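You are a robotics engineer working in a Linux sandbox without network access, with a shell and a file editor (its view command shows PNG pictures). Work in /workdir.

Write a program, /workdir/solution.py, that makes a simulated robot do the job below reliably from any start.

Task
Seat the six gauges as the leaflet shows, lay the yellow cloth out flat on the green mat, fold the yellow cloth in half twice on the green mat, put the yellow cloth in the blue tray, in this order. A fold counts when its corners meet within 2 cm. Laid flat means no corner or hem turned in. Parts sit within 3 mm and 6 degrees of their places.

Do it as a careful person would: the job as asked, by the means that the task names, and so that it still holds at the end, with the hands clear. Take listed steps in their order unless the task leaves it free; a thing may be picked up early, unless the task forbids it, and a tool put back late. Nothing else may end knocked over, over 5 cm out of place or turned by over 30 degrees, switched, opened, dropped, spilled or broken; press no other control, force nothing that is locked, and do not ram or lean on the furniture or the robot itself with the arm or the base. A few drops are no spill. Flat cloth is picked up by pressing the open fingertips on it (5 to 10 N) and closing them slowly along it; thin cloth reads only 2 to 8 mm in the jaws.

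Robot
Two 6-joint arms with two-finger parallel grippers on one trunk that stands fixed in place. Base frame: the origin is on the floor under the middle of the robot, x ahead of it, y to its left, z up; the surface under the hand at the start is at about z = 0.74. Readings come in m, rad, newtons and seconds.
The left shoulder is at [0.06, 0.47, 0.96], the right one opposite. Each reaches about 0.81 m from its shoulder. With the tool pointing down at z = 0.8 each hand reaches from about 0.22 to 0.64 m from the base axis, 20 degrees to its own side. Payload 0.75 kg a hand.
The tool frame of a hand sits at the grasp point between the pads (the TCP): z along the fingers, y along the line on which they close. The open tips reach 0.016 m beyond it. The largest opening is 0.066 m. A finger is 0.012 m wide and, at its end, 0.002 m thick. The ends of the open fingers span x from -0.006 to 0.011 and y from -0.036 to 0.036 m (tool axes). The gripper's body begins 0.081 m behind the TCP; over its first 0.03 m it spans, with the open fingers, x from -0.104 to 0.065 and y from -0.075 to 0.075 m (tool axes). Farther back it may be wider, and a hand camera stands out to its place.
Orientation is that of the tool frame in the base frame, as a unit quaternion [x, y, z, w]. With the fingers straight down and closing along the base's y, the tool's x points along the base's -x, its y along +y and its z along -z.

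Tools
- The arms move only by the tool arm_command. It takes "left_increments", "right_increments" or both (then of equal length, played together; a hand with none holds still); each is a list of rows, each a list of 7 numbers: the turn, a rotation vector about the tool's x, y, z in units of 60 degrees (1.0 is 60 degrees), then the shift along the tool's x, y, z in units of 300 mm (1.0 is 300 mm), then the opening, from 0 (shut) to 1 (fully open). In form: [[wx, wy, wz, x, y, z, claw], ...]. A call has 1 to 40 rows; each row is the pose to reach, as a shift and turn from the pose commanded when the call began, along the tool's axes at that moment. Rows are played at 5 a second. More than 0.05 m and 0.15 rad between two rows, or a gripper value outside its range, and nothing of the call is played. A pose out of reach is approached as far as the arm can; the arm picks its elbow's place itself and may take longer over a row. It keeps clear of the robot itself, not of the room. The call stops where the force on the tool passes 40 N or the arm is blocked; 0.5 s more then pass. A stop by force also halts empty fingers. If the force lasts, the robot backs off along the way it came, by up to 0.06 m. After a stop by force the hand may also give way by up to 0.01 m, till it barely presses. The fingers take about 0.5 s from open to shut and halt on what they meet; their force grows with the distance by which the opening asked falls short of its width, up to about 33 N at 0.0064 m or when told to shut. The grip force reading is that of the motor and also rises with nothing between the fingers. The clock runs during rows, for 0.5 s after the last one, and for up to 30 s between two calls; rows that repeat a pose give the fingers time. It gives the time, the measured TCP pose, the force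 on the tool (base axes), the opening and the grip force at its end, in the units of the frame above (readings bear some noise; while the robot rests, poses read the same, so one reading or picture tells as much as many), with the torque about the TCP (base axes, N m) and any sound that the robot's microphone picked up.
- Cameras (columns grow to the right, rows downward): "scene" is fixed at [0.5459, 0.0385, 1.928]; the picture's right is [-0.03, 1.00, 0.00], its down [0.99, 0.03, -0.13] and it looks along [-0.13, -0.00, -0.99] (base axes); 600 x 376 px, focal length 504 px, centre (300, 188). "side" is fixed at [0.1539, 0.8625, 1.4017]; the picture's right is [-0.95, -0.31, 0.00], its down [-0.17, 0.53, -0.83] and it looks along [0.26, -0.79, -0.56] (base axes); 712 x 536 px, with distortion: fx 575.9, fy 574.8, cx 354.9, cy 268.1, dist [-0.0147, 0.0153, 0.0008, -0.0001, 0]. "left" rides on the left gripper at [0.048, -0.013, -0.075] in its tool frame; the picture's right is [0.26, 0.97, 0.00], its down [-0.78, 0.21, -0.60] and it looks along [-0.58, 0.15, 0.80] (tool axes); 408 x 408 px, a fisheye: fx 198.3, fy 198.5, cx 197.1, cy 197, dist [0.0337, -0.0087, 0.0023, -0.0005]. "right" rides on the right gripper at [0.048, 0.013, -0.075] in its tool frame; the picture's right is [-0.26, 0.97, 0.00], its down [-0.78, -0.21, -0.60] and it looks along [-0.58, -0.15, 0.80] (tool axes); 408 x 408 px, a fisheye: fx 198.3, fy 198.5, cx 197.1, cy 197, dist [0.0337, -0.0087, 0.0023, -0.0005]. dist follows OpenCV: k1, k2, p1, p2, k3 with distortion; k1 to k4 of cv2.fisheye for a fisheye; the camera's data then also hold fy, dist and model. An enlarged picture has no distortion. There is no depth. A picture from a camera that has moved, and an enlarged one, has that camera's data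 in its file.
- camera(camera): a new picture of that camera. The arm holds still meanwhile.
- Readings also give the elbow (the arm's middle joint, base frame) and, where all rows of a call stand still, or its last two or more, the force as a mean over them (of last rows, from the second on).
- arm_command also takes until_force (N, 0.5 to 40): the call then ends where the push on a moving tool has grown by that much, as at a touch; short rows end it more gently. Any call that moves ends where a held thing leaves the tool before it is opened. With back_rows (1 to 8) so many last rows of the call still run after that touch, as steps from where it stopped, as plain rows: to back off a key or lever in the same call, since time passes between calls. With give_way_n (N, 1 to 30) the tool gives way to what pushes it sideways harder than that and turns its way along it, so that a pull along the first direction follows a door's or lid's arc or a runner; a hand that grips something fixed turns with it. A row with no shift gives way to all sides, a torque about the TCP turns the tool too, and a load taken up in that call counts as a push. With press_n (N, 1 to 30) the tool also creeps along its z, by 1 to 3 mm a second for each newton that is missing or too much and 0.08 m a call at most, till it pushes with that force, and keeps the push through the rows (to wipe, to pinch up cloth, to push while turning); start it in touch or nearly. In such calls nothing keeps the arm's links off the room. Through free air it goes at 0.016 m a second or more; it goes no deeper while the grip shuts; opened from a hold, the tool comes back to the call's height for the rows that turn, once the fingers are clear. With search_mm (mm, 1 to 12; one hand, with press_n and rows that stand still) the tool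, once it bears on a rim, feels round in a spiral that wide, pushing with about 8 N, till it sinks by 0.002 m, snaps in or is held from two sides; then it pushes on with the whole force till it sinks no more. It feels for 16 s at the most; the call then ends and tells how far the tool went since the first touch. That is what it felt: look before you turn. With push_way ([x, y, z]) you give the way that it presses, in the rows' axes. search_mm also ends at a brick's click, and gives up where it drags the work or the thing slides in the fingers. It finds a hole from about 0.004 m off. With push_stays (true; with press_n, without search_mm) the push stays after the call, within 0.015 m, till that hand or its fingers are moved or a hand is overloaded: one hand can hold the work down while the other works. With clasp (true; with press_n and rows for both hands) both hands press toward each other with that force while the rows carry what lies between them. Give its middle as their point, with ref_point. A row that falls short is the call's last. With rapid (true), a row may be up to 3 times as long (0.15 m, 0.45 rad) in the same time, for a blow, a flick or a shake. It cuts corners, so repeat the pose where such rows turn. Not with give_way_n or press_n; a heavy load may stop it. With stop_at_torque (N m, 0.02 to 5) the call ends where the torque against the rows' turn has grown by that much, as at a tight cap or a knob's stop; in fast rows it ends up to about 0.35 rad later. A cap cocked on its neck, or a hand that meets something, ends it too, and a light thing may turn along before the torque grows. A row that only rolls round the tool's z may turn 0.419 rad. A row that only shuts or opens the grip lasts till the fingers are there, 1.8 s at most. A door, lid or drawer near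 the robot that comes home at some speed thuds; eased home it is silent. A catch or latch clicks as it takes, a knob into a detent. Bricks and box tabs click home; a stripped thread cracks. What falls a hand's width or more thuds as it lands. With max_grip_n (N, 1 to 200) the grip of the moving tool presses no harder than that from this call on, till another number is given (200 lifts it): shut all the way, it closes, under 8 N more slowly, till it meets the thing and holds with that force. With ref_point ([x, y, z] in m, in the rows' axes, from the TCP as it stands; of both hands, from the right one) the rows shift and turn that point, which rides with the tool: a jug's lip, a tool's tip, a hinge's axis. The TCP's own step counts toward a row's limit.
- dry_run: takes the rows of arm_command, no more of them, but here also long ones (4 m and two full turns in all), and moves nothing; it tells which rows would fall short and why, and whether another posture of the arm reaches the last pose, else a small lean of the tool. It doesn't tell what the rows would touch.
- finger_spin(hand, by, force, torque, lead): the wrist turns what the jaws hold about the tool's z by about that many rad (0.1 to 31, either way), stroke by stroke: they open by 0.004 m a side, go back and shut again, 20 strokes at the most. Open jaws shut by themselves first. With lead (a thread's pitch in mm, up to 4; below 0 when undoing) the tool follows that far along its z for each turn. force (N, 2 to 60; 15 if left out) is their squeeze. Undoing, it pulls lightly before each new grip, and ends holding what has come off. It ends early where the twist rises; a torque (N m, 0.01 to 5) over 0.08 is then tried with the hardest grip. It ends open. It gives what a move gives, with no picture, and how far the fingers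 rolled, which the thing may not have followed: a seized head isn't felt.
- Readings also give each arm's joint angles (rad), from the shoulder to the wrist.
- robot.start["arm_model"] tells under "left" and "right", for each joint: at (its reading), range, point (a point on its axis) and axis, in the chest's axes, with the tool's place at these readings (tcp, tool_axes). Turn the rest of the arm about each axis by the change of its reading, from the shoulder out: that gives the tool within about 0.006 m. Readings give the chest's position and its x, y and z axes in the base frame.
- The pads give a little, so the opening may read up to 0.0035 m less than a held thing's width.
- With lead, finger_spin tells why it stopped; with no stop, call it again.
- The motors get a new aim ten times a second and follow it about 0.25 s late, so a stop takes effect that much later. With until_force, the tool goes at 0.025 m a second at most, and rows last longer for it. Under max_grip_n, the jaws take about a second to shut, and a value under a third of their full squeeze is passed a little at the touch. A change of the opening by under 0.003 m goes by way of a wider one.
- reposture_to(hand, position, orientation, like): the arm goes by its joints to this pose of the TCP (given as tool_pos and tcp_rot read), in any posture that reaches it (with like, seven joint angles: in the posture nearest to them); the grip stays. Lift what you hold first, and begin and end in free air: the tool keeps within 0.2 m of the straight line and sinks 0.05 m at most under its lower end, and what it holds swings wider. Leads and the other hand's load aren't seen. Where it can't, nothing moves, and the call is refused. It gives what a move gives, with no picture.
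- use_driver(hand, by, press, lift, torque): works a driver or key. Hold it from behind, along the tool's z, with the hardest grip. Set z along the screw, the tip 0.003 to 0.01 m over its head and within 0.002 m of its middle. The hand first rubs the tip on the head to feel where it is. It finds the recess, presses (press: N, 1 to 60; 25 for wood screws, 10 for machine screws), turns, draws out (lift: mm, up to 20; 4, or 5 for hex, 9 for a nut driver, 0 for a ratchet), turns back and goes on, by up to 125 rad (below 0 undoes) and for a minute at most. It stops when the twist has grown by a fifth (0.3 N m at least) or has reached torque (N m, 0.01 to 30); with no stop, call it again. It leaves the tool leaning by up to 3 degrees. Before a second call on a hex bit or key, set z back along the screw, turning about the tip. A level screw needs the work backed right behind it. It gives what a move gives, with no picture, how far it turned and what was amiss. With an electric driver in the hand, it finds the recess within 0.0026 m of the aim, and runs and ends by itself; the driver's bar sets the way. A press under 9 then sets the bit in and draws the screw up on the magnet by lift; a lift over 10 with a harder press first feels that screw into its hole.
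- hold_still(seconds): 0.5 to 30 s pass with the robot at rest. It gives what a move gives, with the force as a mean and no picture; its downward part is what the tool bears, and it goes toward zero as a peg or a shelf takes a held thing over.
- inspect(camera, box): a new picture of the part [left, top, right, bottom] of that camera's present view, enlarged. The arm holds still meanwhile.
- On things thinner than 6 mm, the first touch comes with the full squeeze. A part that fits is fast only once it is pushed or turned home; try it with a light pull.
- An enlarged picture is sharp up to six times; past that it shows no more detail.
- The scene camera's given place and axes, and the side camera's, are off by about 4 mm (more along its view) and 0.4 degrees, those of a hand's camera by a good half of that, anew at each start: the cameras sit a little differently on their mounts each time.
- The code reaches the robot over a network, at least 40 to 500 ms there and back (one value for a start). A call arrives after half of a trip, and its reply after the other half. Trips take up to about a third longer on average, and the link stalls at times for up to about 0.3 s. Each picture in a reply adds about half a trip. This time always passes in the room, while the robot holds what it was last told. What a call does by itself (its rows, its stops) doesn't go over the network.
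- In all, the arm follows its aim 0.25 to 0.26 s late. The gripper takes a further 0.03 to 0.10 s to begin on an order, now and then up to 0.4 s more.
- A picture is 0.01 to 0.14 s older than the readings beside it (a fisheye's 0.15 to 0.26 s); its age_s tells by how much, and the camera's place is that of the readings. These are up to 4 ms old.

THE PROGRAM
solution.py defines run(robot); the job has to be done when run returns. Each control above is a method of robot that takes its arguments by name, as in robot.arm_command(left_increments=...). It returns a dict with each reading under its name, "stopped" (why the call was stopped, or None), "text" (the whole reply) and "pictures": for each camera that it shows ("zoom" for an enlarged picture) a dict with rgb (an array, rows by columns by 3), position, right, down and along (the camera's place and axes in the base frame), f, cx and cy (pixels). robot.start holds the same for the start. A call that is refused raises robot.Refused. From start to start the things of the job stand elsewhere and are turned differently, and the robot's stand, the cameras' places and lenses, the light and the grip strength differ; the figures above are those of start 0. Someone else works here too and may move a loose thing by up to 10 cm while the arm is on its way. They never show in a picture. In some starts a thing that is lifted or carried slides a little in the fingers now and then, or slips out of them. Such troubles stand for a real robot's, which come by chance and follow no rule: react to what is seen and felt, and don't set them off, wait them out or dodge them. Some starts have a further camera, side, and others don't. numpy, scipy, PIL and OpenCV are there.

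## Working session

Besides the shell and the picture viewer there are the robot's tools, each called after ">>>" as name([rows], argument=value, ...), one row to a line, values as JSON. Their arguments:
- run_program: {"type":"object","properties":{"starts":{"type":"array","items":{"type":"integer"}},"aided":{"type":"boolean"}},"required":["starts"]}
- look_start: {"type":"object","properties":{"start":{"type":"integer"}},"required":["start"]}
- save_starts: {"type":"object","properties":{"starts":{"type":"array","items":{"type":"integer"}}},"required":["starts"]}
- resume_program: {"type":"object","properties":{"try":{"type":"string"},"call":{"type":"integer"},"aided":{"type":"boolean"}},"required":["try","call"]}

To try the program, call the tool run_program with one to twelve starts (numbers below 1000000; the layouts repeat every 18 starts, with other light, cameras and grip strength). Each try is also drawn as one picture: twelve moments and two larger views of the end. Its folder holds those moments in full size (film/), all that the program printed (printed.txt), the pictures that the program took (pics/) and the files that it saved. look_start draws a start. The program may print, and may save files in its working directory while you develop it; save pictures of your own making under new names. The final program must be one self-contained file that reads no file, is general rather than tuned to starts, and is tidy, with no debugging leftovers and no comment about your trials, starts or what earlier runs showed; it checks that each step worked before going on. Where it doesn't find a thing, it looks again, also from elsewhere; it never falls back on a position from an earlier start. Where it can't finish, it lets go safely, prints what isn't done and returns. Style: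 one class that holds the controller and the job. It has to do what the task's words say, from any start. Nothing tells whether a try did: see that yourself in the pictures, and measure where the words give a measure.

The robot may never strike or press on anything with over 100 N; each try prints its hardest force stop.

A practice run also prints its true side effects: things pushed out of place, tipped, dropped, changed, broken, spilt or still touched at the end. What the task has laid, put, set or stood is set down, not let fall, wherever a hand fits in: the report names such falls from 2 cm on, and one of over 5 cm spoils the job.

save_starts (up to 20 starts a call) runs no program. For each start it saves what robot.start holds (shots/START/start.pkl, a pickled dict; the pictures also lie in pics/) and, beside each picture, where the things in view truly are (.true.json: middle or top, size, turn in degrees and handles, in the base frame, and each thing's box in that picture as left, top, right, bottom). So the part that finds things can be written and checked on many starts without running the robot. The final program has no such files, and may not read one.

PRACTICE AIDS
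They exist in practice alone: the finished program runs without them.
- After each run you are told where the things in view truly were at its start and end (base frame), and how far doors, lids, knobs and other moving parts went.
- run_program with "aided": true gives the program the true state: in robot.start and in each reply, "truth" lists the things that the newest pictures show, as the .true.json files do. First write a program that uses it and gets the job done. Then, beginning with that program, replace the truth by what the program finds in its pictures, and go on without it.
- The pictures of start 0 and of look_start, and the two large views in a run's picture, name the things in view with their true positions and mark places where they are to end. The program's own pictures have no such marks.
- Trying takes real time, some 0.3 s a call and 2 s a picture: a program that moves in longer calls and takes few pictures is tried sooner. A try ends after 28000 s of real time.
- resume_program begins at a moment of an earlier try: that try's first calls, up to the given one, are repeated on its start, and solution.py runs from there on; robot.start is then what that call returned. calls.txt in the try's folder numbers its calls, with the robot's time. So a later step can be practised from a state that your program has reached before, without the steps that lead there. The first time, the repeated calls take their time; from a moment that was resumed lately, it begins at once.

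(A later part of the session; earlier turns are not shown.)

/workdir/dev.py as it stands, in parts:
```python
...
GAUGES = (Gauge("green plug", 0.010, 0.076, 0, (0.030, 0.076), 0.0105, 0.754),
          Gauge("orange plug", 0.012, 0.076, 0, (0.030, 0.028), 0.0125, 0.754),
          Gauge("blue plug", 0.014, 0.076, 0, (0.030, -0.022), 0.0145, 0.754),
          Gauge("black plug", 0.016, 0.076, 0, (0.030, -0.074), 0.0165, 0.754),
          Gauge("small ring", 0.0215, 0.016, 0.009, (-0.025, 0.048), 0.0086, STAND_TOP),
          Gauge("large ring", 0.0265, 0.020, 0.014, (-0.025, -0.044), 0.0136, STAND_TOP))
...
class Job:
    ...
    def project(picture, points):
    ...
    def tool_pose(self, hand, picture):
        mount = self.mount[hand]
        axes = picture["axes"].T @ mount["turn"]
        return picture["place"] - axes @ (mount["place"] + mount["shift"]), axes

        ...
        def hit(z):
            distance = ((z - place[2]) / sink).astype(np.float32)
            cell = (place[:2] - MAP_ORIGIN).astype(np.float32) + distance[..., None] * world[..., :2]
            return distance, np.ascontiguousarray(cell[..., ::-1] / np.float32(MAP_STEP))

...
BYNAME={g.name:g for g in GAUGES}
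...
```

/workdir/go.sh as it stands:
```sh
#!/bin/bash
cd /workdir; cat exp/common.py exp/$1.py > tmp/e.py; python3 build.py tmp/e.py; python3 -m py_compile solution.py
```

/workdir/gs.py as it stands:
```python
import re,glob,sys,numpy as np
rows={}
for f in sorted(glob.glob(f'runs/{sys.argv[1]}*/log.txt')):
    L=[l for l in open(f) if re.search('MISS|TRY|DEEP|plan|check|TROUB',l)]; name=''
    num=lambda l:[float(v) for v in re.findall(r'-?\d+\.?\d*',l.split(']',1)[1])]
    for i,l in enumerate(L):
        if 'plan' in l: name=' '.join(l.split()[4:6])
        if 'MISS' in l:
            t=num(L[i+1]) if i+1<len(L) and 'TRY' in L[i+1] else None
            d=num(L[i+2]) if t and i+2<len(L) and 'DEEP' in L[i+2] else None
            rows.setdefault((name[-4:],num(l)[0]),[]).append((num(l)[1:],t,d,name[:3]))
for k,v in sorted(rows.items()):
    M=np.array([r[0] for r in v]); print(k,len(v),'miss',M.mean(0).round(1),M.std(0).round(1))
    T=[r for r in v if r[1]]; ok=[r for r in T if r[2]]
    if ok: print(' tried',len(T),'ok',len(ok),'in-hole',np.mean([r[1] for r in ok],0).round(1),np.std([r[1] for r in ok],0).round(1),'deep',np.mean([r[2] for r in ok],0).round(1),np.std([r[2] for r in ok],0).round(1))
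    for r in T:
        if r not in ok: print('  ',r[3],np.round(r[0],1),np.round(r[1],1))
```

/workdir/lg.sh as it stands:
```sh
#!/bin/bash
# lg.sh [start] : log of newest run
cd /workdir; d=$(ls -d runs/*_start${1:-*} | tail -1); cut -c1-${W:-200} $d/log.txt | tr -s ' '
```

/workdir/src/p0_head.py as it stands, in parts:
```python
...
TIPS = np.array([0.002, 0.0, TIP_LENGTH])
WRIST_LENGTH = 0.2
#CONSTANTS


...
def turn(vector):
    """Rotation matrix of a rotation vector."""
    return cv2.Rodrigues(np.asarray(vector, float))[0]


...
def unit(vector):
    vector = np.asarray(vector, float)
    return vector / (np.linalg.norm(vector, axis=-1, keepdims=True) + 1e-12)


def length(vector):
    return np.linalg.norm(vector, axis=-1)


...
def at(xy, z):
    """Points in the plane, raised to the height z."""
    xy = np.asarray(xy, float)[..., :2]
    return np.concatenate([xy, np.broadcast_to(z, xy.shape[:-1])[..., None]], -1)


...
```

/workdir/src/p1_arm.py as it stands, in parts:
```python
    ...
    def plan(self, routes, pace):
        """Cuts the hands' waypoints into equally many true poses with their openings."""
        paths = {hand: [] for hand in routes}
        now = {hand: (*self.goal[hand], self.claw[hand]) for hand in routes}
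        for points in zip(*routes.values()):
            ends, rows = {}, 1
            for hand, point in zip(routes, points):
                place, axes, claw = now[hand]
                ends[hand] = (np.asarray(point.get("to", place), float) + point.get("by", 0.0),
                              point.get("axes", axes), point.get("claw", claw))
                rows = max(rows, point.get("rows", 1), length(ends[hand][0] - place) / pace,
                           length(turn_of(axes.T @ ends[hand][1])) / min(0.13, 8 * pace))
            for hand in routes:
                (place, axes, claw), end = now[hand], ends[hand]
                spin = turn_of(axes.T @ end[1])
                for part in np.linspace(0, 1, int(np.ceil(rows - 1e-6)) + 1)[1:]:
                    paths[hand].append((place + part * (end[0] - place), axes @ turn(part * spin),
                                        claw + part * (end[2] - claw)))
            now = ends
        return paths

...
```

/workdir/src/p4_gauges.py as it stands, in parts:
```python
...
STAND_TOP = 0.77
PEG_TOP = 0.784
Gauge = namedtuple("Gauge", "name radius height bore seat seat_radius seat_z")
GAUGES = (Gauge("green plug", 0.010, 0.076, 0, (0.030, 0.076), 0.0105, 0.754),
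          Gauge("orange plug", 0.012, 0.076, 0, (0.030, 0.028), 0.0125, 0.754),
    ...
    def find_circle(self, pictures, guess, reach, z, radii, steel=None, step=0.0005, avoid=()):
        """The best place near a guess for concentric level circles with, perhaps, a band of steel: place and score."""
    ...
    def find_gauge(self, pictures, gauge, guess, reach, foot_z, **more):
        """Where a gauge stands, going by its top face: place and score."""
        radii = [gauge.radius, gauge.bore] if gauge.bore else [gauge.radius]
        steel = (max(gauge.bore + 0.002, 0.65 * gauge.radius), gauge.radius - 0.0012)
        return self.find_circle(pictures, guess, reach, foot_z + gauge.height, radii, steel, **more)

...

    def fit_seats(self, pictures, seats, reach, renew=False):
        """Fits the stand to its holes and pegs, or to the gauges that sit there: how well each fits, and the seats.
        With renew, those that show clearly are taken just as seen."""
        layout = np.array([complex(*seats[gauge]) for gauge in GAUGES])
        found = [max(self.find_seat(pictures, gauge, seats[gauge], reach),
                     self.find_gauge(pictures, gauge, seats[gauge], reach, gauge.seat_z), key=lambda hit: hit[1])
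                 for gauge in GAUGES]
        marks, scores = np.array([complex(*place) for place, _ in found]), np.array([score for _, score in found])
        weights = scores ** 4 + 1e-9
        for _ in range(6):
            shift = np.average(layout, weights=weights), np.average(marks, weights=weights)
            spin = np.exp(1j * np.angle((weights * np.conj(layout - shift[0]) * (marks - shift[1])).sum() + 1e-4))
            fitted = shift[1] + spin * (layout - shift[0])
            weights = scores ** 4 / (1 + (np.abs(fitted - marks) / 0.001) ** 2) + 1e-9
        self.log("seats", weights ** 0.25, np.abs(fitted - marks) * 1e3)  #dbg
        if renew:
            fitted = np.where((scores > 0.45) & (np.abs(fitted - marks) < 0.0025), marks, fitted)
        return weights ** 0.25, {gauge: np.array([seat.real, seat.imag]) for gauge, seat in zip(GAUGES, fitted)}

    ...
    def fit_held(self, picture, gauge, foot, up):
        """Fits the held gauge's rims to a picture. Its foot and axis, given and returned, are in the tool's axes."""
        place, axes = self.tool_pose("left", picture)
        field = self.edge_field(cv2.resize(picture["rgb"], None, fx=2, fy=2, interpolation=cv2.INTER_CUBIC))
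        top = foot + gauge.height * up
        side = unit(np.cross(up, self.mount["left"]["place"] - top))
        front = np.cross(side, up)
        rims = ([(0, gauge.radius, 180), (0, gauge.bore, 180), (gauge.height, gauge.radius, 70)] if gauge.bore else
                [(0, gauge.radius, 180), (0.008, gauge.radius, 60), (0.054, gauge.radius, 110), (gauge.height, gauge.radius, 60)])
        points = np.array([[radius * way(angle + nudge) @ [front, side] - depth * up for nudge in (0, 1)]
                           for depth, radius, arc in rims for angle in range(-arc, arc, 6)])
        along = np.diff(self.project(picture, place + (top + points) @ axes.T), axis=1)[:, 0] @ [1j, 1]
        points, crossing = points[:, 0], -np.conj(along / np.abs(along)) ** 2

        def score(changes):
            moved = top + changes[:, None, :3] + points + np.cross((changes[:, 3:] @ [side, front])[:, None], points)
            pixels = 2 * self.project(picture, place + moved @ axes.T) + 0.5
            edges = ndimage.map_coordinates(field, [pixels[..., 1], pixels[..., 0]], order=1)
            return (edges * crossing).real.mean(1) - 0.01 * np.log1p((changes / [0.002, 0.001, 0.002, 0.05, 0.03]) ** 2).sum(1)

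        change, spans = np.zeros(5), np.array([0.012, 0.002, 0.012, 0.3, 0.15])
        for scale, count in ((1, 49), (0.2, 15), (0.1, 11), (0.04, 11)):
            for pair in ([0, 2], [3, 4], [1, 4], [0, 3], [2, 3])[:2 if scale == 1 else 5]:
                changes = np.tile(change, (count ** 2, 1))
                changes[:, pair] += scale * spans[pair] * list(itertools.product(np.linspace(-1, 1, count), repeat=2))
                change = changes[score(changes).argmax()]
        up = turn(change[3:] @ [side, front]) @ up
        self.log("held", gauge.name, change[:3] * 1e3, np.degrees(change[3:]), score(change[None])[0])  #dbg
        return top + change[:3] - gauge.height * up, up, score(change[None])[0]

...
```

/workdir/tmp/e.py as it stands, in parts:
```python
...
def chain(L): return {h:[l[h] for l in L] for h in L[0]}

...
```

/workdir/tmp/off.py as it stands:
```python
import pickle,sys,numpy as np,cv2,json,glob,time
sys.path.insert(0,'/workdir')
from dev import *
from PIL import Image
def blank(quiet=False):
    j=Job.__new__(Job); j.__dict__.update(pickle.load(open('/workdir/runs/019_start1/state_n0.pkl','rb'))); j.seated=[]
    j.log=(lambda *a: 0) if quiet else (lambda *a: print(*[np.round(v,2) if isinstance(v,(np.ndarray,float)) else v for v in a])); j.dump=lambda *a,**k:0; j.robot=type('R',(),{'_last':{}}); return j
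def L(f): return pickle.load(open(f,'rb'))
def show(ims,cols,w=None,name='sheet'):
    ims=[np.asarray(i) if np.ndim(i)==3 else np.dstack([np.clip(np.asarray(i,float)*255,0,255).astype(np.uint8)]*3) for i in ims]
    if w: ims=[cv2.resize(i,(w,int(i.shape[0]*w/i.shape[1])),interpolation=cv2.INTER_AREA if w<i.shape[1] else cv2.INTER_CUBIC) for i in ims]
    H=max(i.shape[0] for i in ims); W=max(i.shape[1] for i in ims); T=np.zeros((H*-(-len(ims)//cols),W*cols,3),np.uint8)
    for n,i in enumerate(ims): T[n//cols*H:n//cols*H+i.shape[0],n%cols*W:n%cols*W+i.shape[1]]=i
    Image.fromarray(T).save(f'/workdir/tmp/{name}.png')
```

>>> run_program(starts=[22,35,25,24,38,27])

```text
start 22: the program ran to its end; ended at 784 s after 479 calls; force stops 0; side effects: none; picture: runs/027_start22/film.png
truly, at the start (base frame, m): green plug gauge middle [0.548, 0.408, 0.778], turned 90.0 degrees; orange plug gauge middle [0.392, 0.222, 0.778], turned 108.0 degrees; blue plug gauge middle [0.465, 0.452, 0.778], turned -143.0 degrees; black plug gauge middle [0.409, 0.29, 0.778], turned 135.0 degrees; small ring gauge middle [0.524, 0.318, 0.748], turned 100.0 degrees; large ring gauge middle [0.52, 0.236, 0.75], turned 157.0 degrees; yellow cloth middle [0.467, -0.405, 0.766], its own corners [[0.39, -0.392, 0.777], [0.471, -0.473, 0.742], [0.438, -0.471, 0.764], [0.486, -0.292, 0.741]], 19% lying open; green mat top [0.561, -0.03, 0.743], turned 90.0 degrees; cloth tray top [0.686, -0.365, 0.744], turned -90.0 degrees; gauge stand middle [0.636, 0.305, 0.762], turned -90.0 degrees
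truly, at the end (base frame, m): green plug gauge middle [0.667, 0.382, 0.792], turned 130.0 degrees; orange plug gauge middle [0.667, 0.334, 0.792], turned -156.0 degrees; blue plug gauge middle [0.668, 0.284, 0.792], turned -86.0 degrees; black plug gauge middle [0.411, 0.129, 0.781], turned 126.0 degrees; small ring gauge middle [0.524, 0.318, 0.748], turned 100.0 degrees; large ring gauge middle [0.52, 0.236, 0.75], turned 157.0 degrees; yellow cloth middle [0.467, -0.405, 0.766], its own corners [[0.39, -0.392, 0.777], [0.471, -0.473, 0.742], [0.438, -0.471, 0.764], [0.486, -0.292, 0.741]], 19% lying open; green mat top [0.561, -0.03, 0.743], turned 90.0 degrees; cloth tray top [0.686, -0.365, 0.744], turned -90.0 degrees
Trying again: a pose is out of reach
Trying again: the black plug gauge does not enter its seat
Trying again: the gauge stand is no longer where it stood
Trying again: the gauge stand is no longer where it stood
Trying again: the gauge stand is no longer where it stood
Trying again: the black plug gauge has shifted in the fingers
Trying again: the gauge stand is no longer where it stood
Trying again: the black plug gauge has shifted in the fingers

start 35: the program ran to its end; ended at 266 s after 178 calls; force stops 0; side effects: none; picture: runs/027_start35/film.png
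truly, at the start (base frame, m): green plug gauge middle [0.506, 0.319, 0.778], turned -67.0 degrees; orange plug gauge middle [0.402, 0.352, 0.778], turned -3.0 degrees; blue plug gauge middle [0.618, 0.44, 0.778], turned -175.0 degrees; black plug gauge middle [0.472, 0.488, 0.778], turned 120.0 degrees; small ring gauge middle [0.433, 0.279, 0.748], turned -109.0 degrees; large ring gauge middle [0.522, 0.233, 0.75], turned -77.0 degrees; yellow cloth middle [0.497, -0.386, 0.764], its own corners [[0.4, -0.36, 0.753], [0.467, -0.468, 0.742], [0.448, -0.445, 0.771], [0.538, -0.296, 0.744]], 19% lying open; green mat top [0.561, -0.03, 0.743], turned 90.0 degrees; cloth tray top [0.686, -0.365, 0.744], turned -90.0 degrees; thrust washer middle [0.469, 0.722, 0.744], turned -91.0 degrees; ball bearing middle [0.466, 0.622, 0.746], turned -91.0 degrees; narrow spacer middle [0.561, 0.722, 0.755], turned -88.0 degrees; encoder disc middle [0.563, 0.626, 0.746], turned -86.0 degrees; upright spindle middle [0.591, 0.87, 0.828], turned -90.0 degrees; blue tray middle [0.686, -0.365, 0.755], turned -90.0 degrees; spindle housing middle [0.658, 0.619, 0.773], turned -97.0 degrees
truly, at the end (base frame, m): green plug gauge middle [0.667, 0.382, 0.792], turned -17.0 degrees; orange plug gauge middle [0.667, 0.334, 0.792], turned 45.0 degrees; blue plug gauge middle [0.667, 0.284, 0.792], turned -120.0 degrees; black plug gauge middle [0.667, 0.232, 0.792], turned 154.0 degrees; small ring gauge middle [0.612, 0.354, 0.778], turned -94.0 degrees; large ring gauge middle [0.612, 0.262, 0.78], turned -70.0 degrees; yellow cloth middle [0.497, -0.386, 0.764], its own corners [[0.4, -0.36, 0.753], [0.467, -0.468, 0.742], [0.448, -0.445, 0.771], [0.538, -0.296, 0.744]],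 19% lying open; green mat top [0.561, -0.03, 0.743], turned 90.0 degrees; cloth tray top [0.686, -0.365, 0.744], turned -90.0 degrees
Trying again: a pose is out of reach
Trying again: the gauge stand is no longer where it stood

start 25: the program ran to its end; ended at 295 s after 208 calls; force stops 0; side effects: none; picture: runs/027_start25/film.png
truly, at the start (base frame, m): green plug gauge middle [0.484, 0.467, 0.778], turned 177.0 degrees; orange plug gauge middle [0.368, 0.253, 0.778], turned -34.0 degrees; blue plug gauge middle [0.544, 0.392, 0.778], turned 83.0 degrees; black plug gauge middle [0.435, 0.273, 0.778], turned -10.0 degrees; small ring gauge middle [0.456, 0.35, 0.748], turned 23.0 degrees; large ring gauge middle [0.429, 0.206, 0.75], turned -86.0 degrees; yellow cloth middle [0.392, -0.421, 0.762], its own corners [[0.32, -0.421, 0.77], [0.367, -0.497, 0.742], [0.356, -0.473, 0.777], [0.414, -0.316, 0.741]], 20% lying open; green mat top [0.511, -0.08, 0.743], turned 90.0 degrees; cloth tray top [0.636, -0.415, 0.744], turned -90.0 degrees; gauge stand middle [0.586, 0.255, 0.762], turned -90.0 degrees
truly, at the end (base frame, m): green plug gauge middle [0.616, 0.331, 0.792], turned -156.0 degrees; orange plug gauge middle [0.616, 0.283, 0.792], turned 33.0 degrees; blue plug gauge middle [0.616, 0.233, 0.792], turned 129.0 degrees; black plug gauge middle [0.469, 0.173, 0.766], turned 45.0 degrees; small ring gauge middle [0.456, 0.35, 0.748], turned 23.0 degrees; large ring gauge middle [0.429, 0.206, 0.75], turned -86.0 degrees; yellow cloth middle [0.392, -0.421, 0.762], its own corners [[0.32, -0.421, 0.77], [0.367, -0.497, 0.742], [0.356, -0.473, 0.777], [0.414, -0.316, 0.741]], 20% lying open; green mat top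 [0.511, -0.08, 0.743], turned 90.0 degrees; cloth tray top [0.636, -0.415, 0.744], turned -90.0 degrees; gauge stand middle [0.586, 0.255, 0.762], turned -90.0 degrees; knurled spindle nut middle [0.556, 0.49, 0.749], turned -90.0 degrees; ball bearing middle [0.416, 0.572, 0.746], turned -91.0 degrees; encoder disc middle [0.513, 0.576, 0.746], turned -86.0 degrees
Trying again: a pose is out of reach
Trying again: the black plug gauge is not in view
Trying again: the black plug gauge is not in view
Trying again: the black plug gauge is not in view
Trying again: the black plug gauge is not in view
Trying again: the black plug gauge is not in view
Trying again: the black plug gauge is not in view
Trying again: the black plug gauge is not in view

start 24: the program ran to its end; ended at 278 s after 151 calls; force stops 0; side effects: none; picture: runs/027_start24/film.png
truly, at the start (base frame, m): green plug gauge middle [0.294, 0.396, 0.778], turned 69.0 degrees; orange plug gauge middle [0.315, 0.206, 0.778], turned -22.0 degrees; blue plug gauge middle [0.388, 0.423, 0.778], turned 13.0 degrees; black plug gauge middle [0.303, 0.263, 0.778], turned -62.0 degrees; small ring gauge middle [0.421, 0.352, 0.748], turned 102.0 degrees; large ring gauge middle [0.43, 0.277, 0.75], turned -69.0 degrees; yellow cloth middle [0.384, -0.365, 0.762], its own corners [[0.311, -0.377, 0.755], [0.346, -0.46, 0.742], [0.34, -0.42, 0.781], [0.427, -0.267, 0.741]], 21% lying open; green mat top [0.461, -0.03, 0.743], turned 90.0 degrees; cloth tray top [0.586, -0.365, 0.744], turned -90.0 degrees; gauge stand middle [0.536, 0.305, 0.762], turned -90.0 degrees
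truly, at the end (base frame, m): green plug gauge middle [0.567, 0.381, 0.792], turned -162.0 degrees; orange plug gauge middle [0.567, 0.333, 0.792], turned 9.0 degrees; blue plug gauge middle [0.568, 0.283, 0.792], turned 11.0 degrees; black plug gauge middle [0.568, 0.231, 0.792], turned 23.0 degrees; small ring gauge middle [0.512, 0.352, 0.778], turned 105.0 degrees; large ring gauge middle [0.513, 0.26, 0.78], turned -56.0 degrees; yellow cloth middle [0.384, -0.365, 0.762], its own corners [[0.311, -0.377, 0.755], [0.346, -0.46, 0.742], [0.34, -0.42, 0.781], [0.427, -0.267, 0.741]], 21% lying open; green mat top [0.461, -0.03, 0.743], turned 90.0 degrees; cloth tray top [0.586, -0.365, 0.744], turned -90.0 degrees; gauge stand middle [0.538, 0.305, 0.762], turned -89.0 degrees; knurled spindle nut middle [0.506, 0.54, 0.749], turned -90.0 degrees; spindle housing middle [0.558, 0.619, 0.773], turned -97.0 degrees; encoder disc middle [0.462, 0.626, 0.746], turned -86.0 degrees; ball bearing middle [0.365, 0.622, 0.746], turned -91.0 degrees; narrow spacer middle [0.461, 0.722, 0.755], turned -88.0 degrees

start 38: the program ran to its end; ended at 302 s after 211 calls; force stops 0; side effects: none; picture: runs/027_start38/film.png
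truly, at the start (base frame, m): green plug gauge middle [0.304, 0.08, 0.778], turned -22.0 degrees; orange plug gauge middle [0.355, 0.314, 0.778], turned -51.0 degrees; blue plug gauge middle [0.424, 0.256, 0.778], turned -6.0 degrees; black plug gauge middle [0.32, 0.217, 0.778], turned -40.0 degrees; small ring gauge middle [0.415, 0.347, 0.748], turned -18.0 degrees; large ring gauge middle [0.379, 0.111, 0.75], turned 79.0 degrees; yellow cloth middle [0.389, -0.525, 0.76], its own corners [[0.323, -0.467, 0.767], [0.364, -0.608, 0.742], [0.347, -0.574, 0.783], [0.394, -0.398, 0.741]], 23% lying open; green mat top [0.461, -0.13, 0.743], turned 90.0 degrees; cloth tray top [0.586, -0.465, 0.744], turned -90.0 degrees; gauge stand middle [0.536, 0.205, 0.762], turned -90.0 degrees; blue tray middle [0.586, -0.465, 0.755], turned -90.0 degrees
truly, at the end (base frame, m): green plug gauge middle [0.566, 0.281, 0.792], turned 15.0 degrees; orange plug gauge middle [0.566, 0.233, 0.792], turned 3.0 degrees; blue plug gauge middle [0.57, 0.183, 0.799], turned 54.0 degrees; black plug gauge middle [0.32, 0.217, 0.778], turned -40.0 degrees; small ring gauge middle [0.415, 0.347, 0.748], turned -18.0 degrees; large ring gauge middle [0.379, 0.111, 0.75], turned 79.0 degrees; yellow cloth middle [0.389, -0.525, 0.76], its own corners [[0.323, -0.467, 0.767], [0.364, -0.608, 0.742], [0.347, -0.574, 0.783], [0.394, -0.398, 0.741]], 23% lying open; green mat top [0.461, -0.13, 0.743], turned 90.0 degrees; cloth tray top [0.586, -0.465, 0.744], turned -90.0 degrees; gauge stand middle [0.536, 0.205, 0.762], turned -90.0 degrees; knurled spindle nut middle [0.506, 0.44, 0.749], turned -90.0 degrees; ball bearing middle [0.366, 0.522, 0.746], turned -91.0 degrees; encoder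 disc middle [0.463, 0.526, 0.746], turned -86.0 degrees
Trying again: the left hand cannot reach [0.35 0.   0.85]
Trying again: the blue plug gauge is not in view
Trying again: the blue plug gauge is not in view
Trying again: the blue plug gauge is not in view
Trying again: the blue plug gauge is not in view
Trying again: the blue plug gauge is not in view
Trying again: the blue plug gauge is not in view
Trying again: the blue plug gauge is not in view

start 27: the program ran to its end; ended at 194 s after 129 calls; force stops 0; side effects: none; picture: runs/027_start27/film.png
truly, at the start (base frame, m): green plug gauge middle [0.307, 0.277, 0.778], turned 156.0 degrees; orange plug gauge middle [0.371, 0.408, 0.778], turned 45.0 degrees; blue plug gauge middle [0.406, 0.279, 0.778], turned -116.0 degrees; black plug gauge middle [0.29, 0.517, 0.778], turned -46.0 degrees; small ring gauge middle [0.443, 0.486, 0.748], turned 22.0 degrees; large ring gauge middle [0.301, 0.215, 0.75], turned 109.0 degrees; yellow cloth middle [0.4, -0.42, 0.763], its own corners [[0.307, -0.442, 0.751], [0.355, -0.51, 0.742], [0.355, -0.478, 0.781], [0.47, -0.29, 0.743]], 25% lying open; green mat top [0.461, -0.03, 0.743], turned 90.0 degrees; cloth tray top [0.586, -0.365, 0.744], turned -90.0 degrees; gauge stand middle [0.536, 0.305, 0.762], turned -90.0 degrees
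truly, at the end (base frame, m): green plug gauge middle [0.566, 0.381, 0.792], turned -176.0 degrees; orange plug gauge middle [0.566, 0.333, 0.792], turned 41.0 degrees; blue plug gauge middle [0.566, 0.283, 0.792], turned -97.0 degrees; black plug gauge middle [0.566, 0.231, 0.792], turned -173.0 degrees; small ring gauge middle [0.51, 0.353, 0.778], turned 6.0 degrees; large ring gauge middle [0.511, 0.261, 0.78], turned 131.0 degrees; yellow cloth middle [0.4, -0.42, 0.763], its own corners [[0.307, -0.442, 0.751], [0.355, -0.51, 0.742], [0.355, -0.478, 0.781], [0.47, -0.29, 0.743]], 25% lying open; green mat top [0.461, -0.03, 0.743], turned 90.0 degrees; cloth tray top [0.586, -0.365, 0.744], turned -90.0 degrees
```

```bash
cd /workdir; python3 gs.py 027 | cut -c1-190
```

```text
('plug', 0.0) 75 miss [-0.7 -0.4  0.1] [1.2 0.7 0.8]
 tried 69 ok 21 in-hole [-0.7 -0.3 -4.  11.4 -0. ] [1.3 0.7 1.1 1.1 0.7] deep [-0.4 -0.4  0.6  1.1  0.2] [1.5 0.5 1.7 1.  0.5]
   bla [-0.5 -1.1  0.7] [-3.3 -1.5 -2.9 12.4  0.6]
   bla [-0.3 -1.7  0.4] [-3.8 -2.1 -2.6 12.4 -0.1]
   bla [-1.1  0.6 -0.2] [-2.2 -1.9 -0.9 10.2  0.5]
   bla [ 1.5 -0.8  0.2] [-2.  -2.1 -1.5 10.9  0.1]
   bla [-0.6  0.3 -0.5] [-2.8 -2.9  0.9  9.2 -0.1]
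   bla [-0.  -0.2  0. ] [-2.2 -2.8 -2.4 13.7 -0.6]
   bla [-0.1 -0.4  0.5] [-3.5 -1.7 -3.3 12.9 -0.4]
   bla [-1.1 -0.   1.5] [-4.  -2.2 -2.9 11.4  0.7]
   bla [-1.9  0.5 -0.3] [-4.5 -2.2 -1.4 14.1  0.3]
   bla [-5.1 -0.4  0.5] [-4.  -2.3 -1.1 11.1  0.1]
   bla [ 0.1 -0.4  0.3] [-3.9 -2.1 -2.3 14.2 -0.4]
   bla [-3.  -0.   0.1] [-4.8 -3.1 -1.3 11.9  0.6]
   bla [ 0.  -0.1  0.2] [-3.  -2.8 -1.4 10.5 -0.6]
   bla [-1.8 -1.2 -0.2] [-2.5 -2.5 -2.6 13.3  0.2]
   bla [-2.  -0.3  0.2] [-3.5 -2.1 -2.  13.  -0.1]
   bla [-0.3 -0.6  0.5] [-3.4 -2.1 -3.1 12.5  0.4]
   bla [-0.7 -0.1  0.3] [-0.5 -1.4  6.3 10.8 -0. ]
   bla [-0.2 -0.5 -0.7] [-2.8 -3.1 -0.7 10.8  0.7]
   bla [-1.  -1.3 -0.4] [-2.4 -3.2 -2.  12.   0.2]
   bla [ 0.2 -1.3  0.1] [-3.4 -3.3 -1.1 13.2  0.9]
   bla [-2.8 -0.4 -0.6] [-4.  -2.6 -2.7 13.6  0.4]
   bla [-0.6 -0.   0.2] [-2.9 -2.5 -0.8 10.4 -0.1]
   bla [-1.5 -0.3  0.3] [-3.6 -2.7  1.   9.5  0.7]
   bla [-0.5 -1.   0. ] [-2.5 -2.  -3.3 11.4  0.1]
   bla [ 0.4 -1.4  1.1] [-2.9 -2.1 -2.9 11.5  0.5]
   bla [1.2 0.7 0.2] [-3.7 -2.9 -0.6  9.5  0.5]
   bla [-0.8 -0.2  0.8] [-3.8 -2.5 -0.1 11.5  0.4]
   bla [-1.3 -0.7 -0.5] [-3.1 -2.1 -1.8 10.5  1.3]
   bla [ 0.1 -0.6  0.2] [-3.7 -2.4 -1.  11.1  0.1]
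   bla [-0.2 -0.2 -0.3] [-1.5 -2.1 -2.3  9.9 -0.2]
   bla [ 0.3  0.1 -0.9] [-3.5 -2.4 -3.  12.9  0.9]
   bla [-4.2 -0.5 -0.1] [-3.4 -2.4  0.7 10.6 -0.2]
   bla [-0.4 -0.1  0.4] [-3.6 -3.1  1.8 10.7  0.1]
   gre [-0.4 -0.5  0.1] [-1.2 -0.3 -0.2 14.6  1.5]
   gre [-0.7 -0.6 -1.3] [-0.8 -0.5 -1.2 12.6 -0.2]
   bla [-1.4  0.5 -0.1] [-1.6 -1.3 -1.5 14.  -0.4]
   bla [-0.9 -0.5  0.6] [-2.5 -1.8 -1.  12.4  0.4]
   bla [-2.   0.3  0.7] [-2.8 -2.  -2.2 12.8  0.6]
   bla [-0.1 -0.3  0.7] [-2.8 -2.1  0.6  9.7  1.4]
   bla [-0.5 -0.8  1.3] [-4.4 -3.   1.2 11.   0.5]
   gre [-1.7  0.9  0.1] [-0.5  0.1 -1.  12.8 -1.4]
   bla [ 0.4 -0.2 -0.7] [-1.9 -0.9 -3.9 12.4 -0.2]
   blu [-1.   0.8  1. ] [-1.8 -0.9 -0.7 10.7 -0.3]
   blu [-1.3  0.9 -0.8] [-2.3 -1.2  0.4 11.9 -0. ]
   blu [-1.3 -1.1 -1.3] [-2.1 -1.1 -0.9 14.6  0. ]
   blu [-3.2 -1.1 -0.2] [-1.9 -1.3 -0.7 13.4  0.4]
   blu [-0.  -0.7  0.9] [-2.3 -1.3  0.3 10.6 -0.1]
   blu [-1.4  0.1  0.4] [-2.2 -1.1 -2.1 15.5 -0.5]
('ring', 0.0) 6 miss [ 0.2 -0.1  0.3] [0.5 0.5 0.5]
 tried 6 ok 6 in-hole [ 0.7 -0.1 -4.6 -9.4  0.2] [0.5 0.7 0.8 1.3 0.4] deep [ 0.2  0.1  0.2 -0.3 -0.2] [0.4 0.1 0.4 0.6 0.3]
```

```bash
cd /workdir; W=260 ./lg.sh 22 | grep -E "plan|SIGHT|TRY|mv|TROUB|seats" | awk '/plan black/{p=1} p' | sed -n '1,32p' | cut -c1-230
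```

```text
[c70 t119 w113] plan black plug 22.06 46 -66.85 -1.173
[c71 t122 w114] mv 13 l:[0.564,0.292,0.888] e[156.5,-5.7,23.8] F[13,-6,-9] w41.0 g0.0 left hand out of reach, approached as far as the arm can: row 5 (row 5: the arm can't take that pose from this posture; short by 0.014 m and 0.0
[c71 t122 w114] TROUBLE a pose is out of reach
[c72 t123 w115] mv 1 l:[0.562,0.294,0.886] e[-1.8,2.2,-2.2] F[6,-4,-4] w49.0 g0.0
[c73 t127 w117] mv 14 l:[0.152,0.223,1.064] e[1.5,3.4,3.6] F[6,-11,4] w49.0 g0.1
[c78 t127 w120] seats [0.0263 0.3137 0.0254 0.0234 0.03 0.0349] [18.1 0. 25.6 29.3 21.7 23. ]
[c78 t127 w120] seats [0.0184 0.4259 0.0228 0.097 0.0056 0.1238] [4.2 0. 3.4 0.9 4.8 1. ]
[c78 t127 w120] seats [0.7976 0.8137 0.8323 0.7426 0.751 0.7927] [0.3306 0.3051 0.2558 0.3 0.4546 0.3918]
[c78 t127 w120] seats [0.7527 0.7891 0.8034 0.7232 0.7358 0.759 ] [0.3814 0.2945 0.2492 0.2585 0.4255 0.4253]
[c78 t127 w121] plan black plug 21.95 46 -66.86 -1.243
[c79 t134 w123] mv 12 l:[0.406,0.297,0.871] e[-1.6,-0.1,6.6] F[2,0,6] w49.0 g0.0
[c81 t137 w125] mv 5 l:[0.409,0.297,0.82] e[1.3,-0.6,1.2] F[4,-1,5] w49.0 g0.1
[c82 t139 w126] mv 2 l:[0.409,0.297,0.82] e[1.3,-0.2,0.7] F[0,0,4] w31.0 g32.4
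[c83 t143 w130] mv 16 l:[0.654,0.237,0.892] e[0.8,2.7,-0.2] F[3,-2,3] w31.0 g32.2
[c84 t143 w132] seats [0.4724 0.5936 0.6668 0.4398 0.0115 0.2509] [0.1 0.1 0.1 0.3 6.2 0.7]
[c84 t143 w132] SIGHT [-10.5 1.4 43.7] [-0.3241 1.2181] 0.4322 0.6668
[c85 t146 w134] mv 7 l:[0.667,0.233,0.859] e[0.5,-0.2,-1.0] F[-23,10,0] w31.0 g32.7
[c86 t146 w135] seats [0.3458 0.5107 0.6643 0.1656 0.0452 0.4125] [0.3 0.3 0.2 1.7 5. 0.6]
[c86 t146 w135] SIGHT [-12.5 -0.8 10.8] [11.3 0.5] 0.5058 0.6643
[c87 t149 w136] mv 4 l:[0.673,0.234,0.853] e[0.6,-0.2,-0.4] F[-25,10,0] w31.0 g32.3
[c88 t149 w138] seats [0.3179 0.5049 0.6721 0.3279 0.0056 0.2153] [0.1 0.1 0.1 0.2 6.7 2. ]
[c88 t149 w138] SIGHT [-6.5 -1. 4.7] [10.9 0.5] 0.5522 0.6721
[c89 t152 w140] mv 7 l:[0.68,0.234,0.844] e[-0.9,-1.7,0.8] F[-23,9,4] w31.0 g32.8
[c90 t152 w141] seats [0.1769 0.4209 0.6629 0.2279 0.0056 0.1449] [ 1.9 0.1 0. 1. 22.4 2.6]
[c90 t152 w141] SIGHT [-3.4 -1.4 -2.9] [12.5 0.3] 0.5468 0.6629
[c90 t152 w141] TRY [-3.3 -1.5 -2.9] [12.4 0.6]
[c91 t154 w143] mv 3 l:[0.68,0.237,0.854] e[-0.4,1.1,-5.3] F[0,-1,-11] w31.0 g33.0
[c92 t157 w145] mv 7 l:[0.668,0.235,0.859] e[0.6,0.8,-1.1] F[-21,9,2] w31.0 g32.4
[c93 t157 w146] seats [0.3136 0.5164 0.6121 0.159 0.0446 0.2729] [0.4 0. 0.1 1.7 5.1 1.3]
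[c93 t157 w146] SIGHT [-11.6 1.5 11.1] [10.7 -0. ] 0.4849 0.6121
[c94 t160 w148] mv 4 l:[0.674,0.233,0.851] e[1.0,0.0,-1.2] F[-22,12,1] w31.0 g32.4
[c95 t160 w150] seats [0.3019 0.4756 0.6053 0.2378 0.0056 0.1594] [0.5 0.3 0.1 0.9 1.7 2.6]
```

```bash
cd /workdir && python3 - <<'EOF'
import sys; sys.path.insert(0,'/workdir/tmp')
from off import *
fs=[f for f in sorted(glob.glob('/workdir/runs/027_start22/d_*_sight.pkl')) if L(f)['gauge']=='black plug'][:4]
fs+=[f for f in sorted(glob.glob('/workdir/runs/027_start38/d_*_sight.pkl')) if L(f)['gauge']=='blue plug'][:4]
show([L(f)['picture']['rgb'][10:330,40:360] for f in fs],4,330)
EOF
grep -h -B1 "TROUBLE a pose\|TROUBLE the left" runs/027*/log.txt | cut -c1-330
```

```text
[c71 t122 w114] mv 13 l:[0.564,0.292,0.888] e[156.5,-5.7,23.8] F[13,-6,-9] w41.0 g0.0 left hand out of reach, approached as far as the arm can: row 5 (row 5: the arm can't take that pose from this posture; short by 0.014 m and 0.07 rad)
[c71 t122 w114] TROUBLE a pose is out of reach
--
[c110 t161 w166] mv 19 l:[0.516,0.138,0.921] e[151.3,67.3,79.1] F[11,-10,-9] w31.1 g32.5 left hand out of reach, approached as far as the arm can: row 8 (row 8: the arm can't take that pose from this posture; short by 0.016 m and 0.087 rad)
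[c110 t161 w166] TROUBLE a pose is out of reach
--
[c87 t128 w129] mv 11 l:[0.572,0.373,0.891] e[105.0,-116.1,27.4] F[17,-4,-6] w42.6 g0.1 left hand out of reach, approached as far as the arm can: row 5 (row 5: the arm can't take that pose from this posture; short by 0.023 m and 0.105 rad)
[c87 t128 w129] TROUBLE a pose is out of reach
--
[c115 t170 w174] held blue plug [-2.3 0.1 2.5] [-2.9 -0.5] 0.218
[c115 t170 w174] TROUBLE the left hand cannot reach [0.35 0. 0.85]
```

View /workdir/tmp/sheet.png

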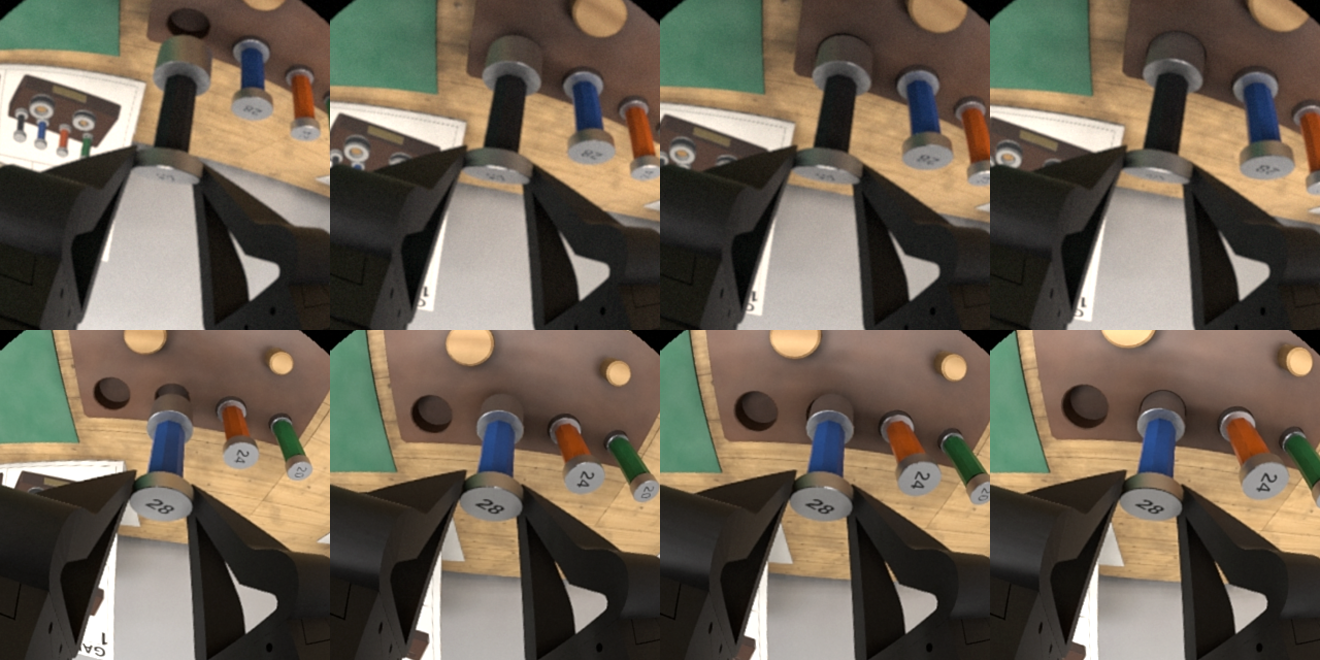

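```bash
cd /workdir && python3 - <<'EOF'
p=open('src/p1_arm.py').read()
p=p.replace('''                    paths[hand].append((place + part * (end[0] - place), axes @ turn(part * spin),
                                        claw + part * (end[2] - claw)))
''','''                    between, turned = place + part * (end[0] - place), axes @ turn(part * spin)
                    wrist = between - WRIST_LENGTH * turned[:, 2] - self.chain[hand]["point"][1]
                    excess = np.sqrt(max(1e-6, length(wrist[:2]) ** 2)) - np.sqrt(max(0.0, FULL_REACH ** 2 - wrist[2] ** 2))
                    between[:2] -= max(0.0, excess) * unit(wrist[:2])
                    paths[hand].append((between, turned, claw + part * (end[2] - claw)))
'''.replace("np.sqrt(max(1e-6, length(wrist[:2]) ** 2))","length(wrist[:2])"))
p=p.replace('''        """Cuts the hands' waypoints into equally many true poses with their openings."""''','''        """Cuts the hands' waypoints into equally many true poses, all within reach, with their openings."""''')
open('src/p1_arm.py','w').write(p)
p=open('src/p0_head.py').read()
p=p.replace("WRIST_LENGTH = 0.2\n","WRIST_LENGTH = 0.2\nFULL_REACH = 0.582\n")
open('src/p0_head.py','w').write(p)

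p=open('src/p4_gauges.py').read()
p=p.replace("PEG_TOP = 0.784\n","PEG_TOP = 0.784\nPLUG_FOOT = 0.022\n")
p=p.replace("(0.054, gauge.radius, 110), (gauge.height, gauge.radius, 60)])","(gauge.height - PLUG_FOOT, gauge.radius, 110),\n                 (gauge.height, gauge.radius, 60)])")
p=p.replace('''    def fit_seats(self''','''    def find_seated(self, pictures, gauge, guess, reach):
        """Where a seated gauge is. From a hand, a plug's foot tells that better than its top."""
        if gauge.bore or pictures[0]["fisheye"] is None:
            return self.find_gauge(pictures, gauge, guess, reach, gauge.seat_z)
        return self.find_circle(pictures, guess, reach, gauge.seat_z + PLUG_FOOT, [gauge.radius])

    def fit_seats(self''')
p=p.replace('''                     self.find_gauge(pictures, gauge, seats[gauge], reach, gauge.seat_z), key=lambda hit: hit[1])''','''                     self.find_seated(pictures, gauge, seats[gauge], reach), key=lambda hit: hit[1])''')
open('src/p4_gauges.py','w').write(p)
EOF
./go.sh e11; cat > tmp/t1.py <<'EOF'
import sys; sys.path.insert(0,'/workdir/tmp')
from off import *
for run,name in (('027_start22','black plug'),('027_start38','blue plug'),('027_start24','small ring'),('027_start24','black plug')):
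    j=blank(True); S=L(f'/workdir/runs/{run}/state_end.pkl'); j.mount=S['mount']; g=BYNAME[name]
    fs=[f for f in sorted(glob.glob(f'/workdir/runs/{run}/d_*_sight.pkl')) if L(f)['gauge']==name][:8]
    for i,f in enumerate(fs):
        D=L(f); P=D['picture']
        if i==0: j.seats={BYNAME[k[0]]:v for k,v in D['seats'].items()}
        j.log=lambda *a: None
        foot,up,sc=j.fit_held(P,g,D['foot'],D['up'])
        q,j.seats=j.fit_seats([P],j.seats,0.005,i==0)
        pl,ax=j.tool_pose('left',P)
        print(run[4:],name[:3],np.round((pl+ax@foot-at(j.seats[g],PEG_TOP if g.bore else STAND_TOP))*1e3,1),round(sc,2),q.round(2))
EOF
python3 tmp/t1.py
```

```text
start22 bla [-10.5   1.4  43.7] 0.43 [0.28 0.42 0.46 0.42 0.01 0.23]
start22 bla [-12.5  -0.6  10.8] 0.51 [0.29 0.39 0.45 0.17 0.06 0.43]
start22 bla [-5.6 -0.1  4.7] 0.55 [0.33 0.4  0.44 0.2  0.01 0.32]
start22 bla [-2.  -0.2 -2.9] 0.55 [0.13 0.42 0.42 0.2  0.01 0.24]
start22 bla [-10.9   2.   11.1] 0.48 [0.32 0.41 0.44 0.15 0.04 0.34]
start22 bla [-4.9 -0.5  4.4] 0.53 [0.31 0.39 0.41 0.22 0.01 0.25]
start22 bla [-2.4 -0.5 -2.6] 0.53 [0.13 0.43 0.42 0.24 0.01 0.2 ]
start22 bla [-10.2   2.4  10.2] 0.37 [0.3  0.41 0.43 0.12 0.01 0.3 ]
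start38 blu [-9.9  1.3 36.9] 0.53 [0.17 0.21 0.24 0.64 0.82 0.56]
start38 blu [-11.9   0.6  12.1] 0.56 [0.14 0.4  0.13 0.68 0.78 0.69]
start38 blu [-6.5  2.2  5. ] 0.55 [0.15 0.38 0.1  0.68 0.79 0.54]
start38 blu [-1.7  0.1 -0.7] 0.53 [0.14 0.42 0.25 0.72 0.37 0.36]
start38 blu [-10.4   0.8  12.8] 0.51 [0.15 0.22 0.11 0.67 0.76 0.56]
start38 blu [-6.8  2.4  3.2] 0.57 [0.16 0.21 0.13 0.67 0.64 0.45]
start38 blu [-2.2 -0.   0.4] 0.48 [0.18 0.41 0.26 0.68 0.26 0.3 ]
start38 blu [-11.4   3.6  12.7] 0.44 [0.14 0.42 0.1  0.69 0.75 0.5 ]
start24 sma [-12.    5.1  40.6] 0.49 [0.04 0.11 0.03 0.06 0.18 0.4 ]
start24 sma [-8.2 -0.1 12.1] 0.56 [0.09 0.08 0.05 0.08 0.16 0.42]
start24 sma [-8.1  0.3  4.2] 0.55 [0.17 0.17 0.03 0.06 0.25 0.19]
start24 sma [-3.9 -0.  -4.9] 0.54 [0.11 0.11 0.04 0.1  0.48 0.16]
start24 sma [  0.6  -0.2 -14.3] 0.54 [0.11 0.16 0.05 0.16 0.66 0.14]
start24 bla [-11.4  -2.6  39.4] 0.56 [0.19 0.15 0.23 0.25 0.74 0.67]
start24 bla [-11.7   2.3  11.3] 0.52 [0.21 0.17 0.45 0.17 0.7  0.65]
start24 bla [-6.9  1.6  3.9] 0.52 [0.2  0.34 0.44 0.11 0.64 0.61]
start24 bla [-1.  -0.  -1.5] 0.63 [0.18 0.25 0.49 0.28 0.17 0.57]
start24 bla [-10.7   3.   11. ] 0.51 [0.27 0.16 0.41 0.09 0.68 0.67]
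start24 bla [-5.1  0.8  4.6] 0.55 [0.15 0.33 0.42 0.12 0.31 0.7 ]
start24 bla [-0.8 -0.  -4.3] 0.6 [0.23 0.35 0.43 0.27 0.12 0.6 ]
start24 bla [ -0.6  -0.1 -15.1] 0.57 [0.25 0.35 0.38 0.41 0.05 0.65]
```

```bash
cd /workdir && cat > tmp/t2.py <<'EOF'
import sys; sys.path.insert(0,'/workdir/tmp')
from off import *
ims=[]
for run,name,i in (('027_start22','black plug',2),('027_start38','blue plug',1),('027_start24','small ring',0),('027_start24','large ring',2),('027_start24','green plug',0),('027_start24','black plug',0)):
    j=blank(True); g=BYNAME[name]
    fs=[f for f in sorted(glob.glob(f'/workdir/runs/{run}/d_*_sight.pkl')) if L(f)['gauge']==name]
    D=L(fs[i]); P=D['picture']; seats=np.array(list(D['seats'].values())); lay=np.array([g.seat for g in GAUGES]); c=(seats-lay).mean(0)
    im=cv2.resize(P['rgb'],None,fx=1.6,fy=1.6,interpolation=cv2.INTER_CUBIC)
    pts=[(x,y,z) for x in np.linspace(-.056,.056,15) for y in np.linspace(-.104,.104,27) for z in (0.77,0.74) if abs(x)>.055 or abs(y)>.103]
    for x,y,z in pts:
        u=(j.project(P,np.array([c[0]+x,c[1]+y,z]))+0.5)*1.6-0.5; cv2.circle(im,tuple(np.round(u).astype(int).tolist()),1,(0,255,0) if z>0.75 else (0,0,255),-1)
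    ims.append(im[20:400,60:560])
show(ims,3,440)
EOF
python3 tmp/t2.py
```

```text
(no output)
```

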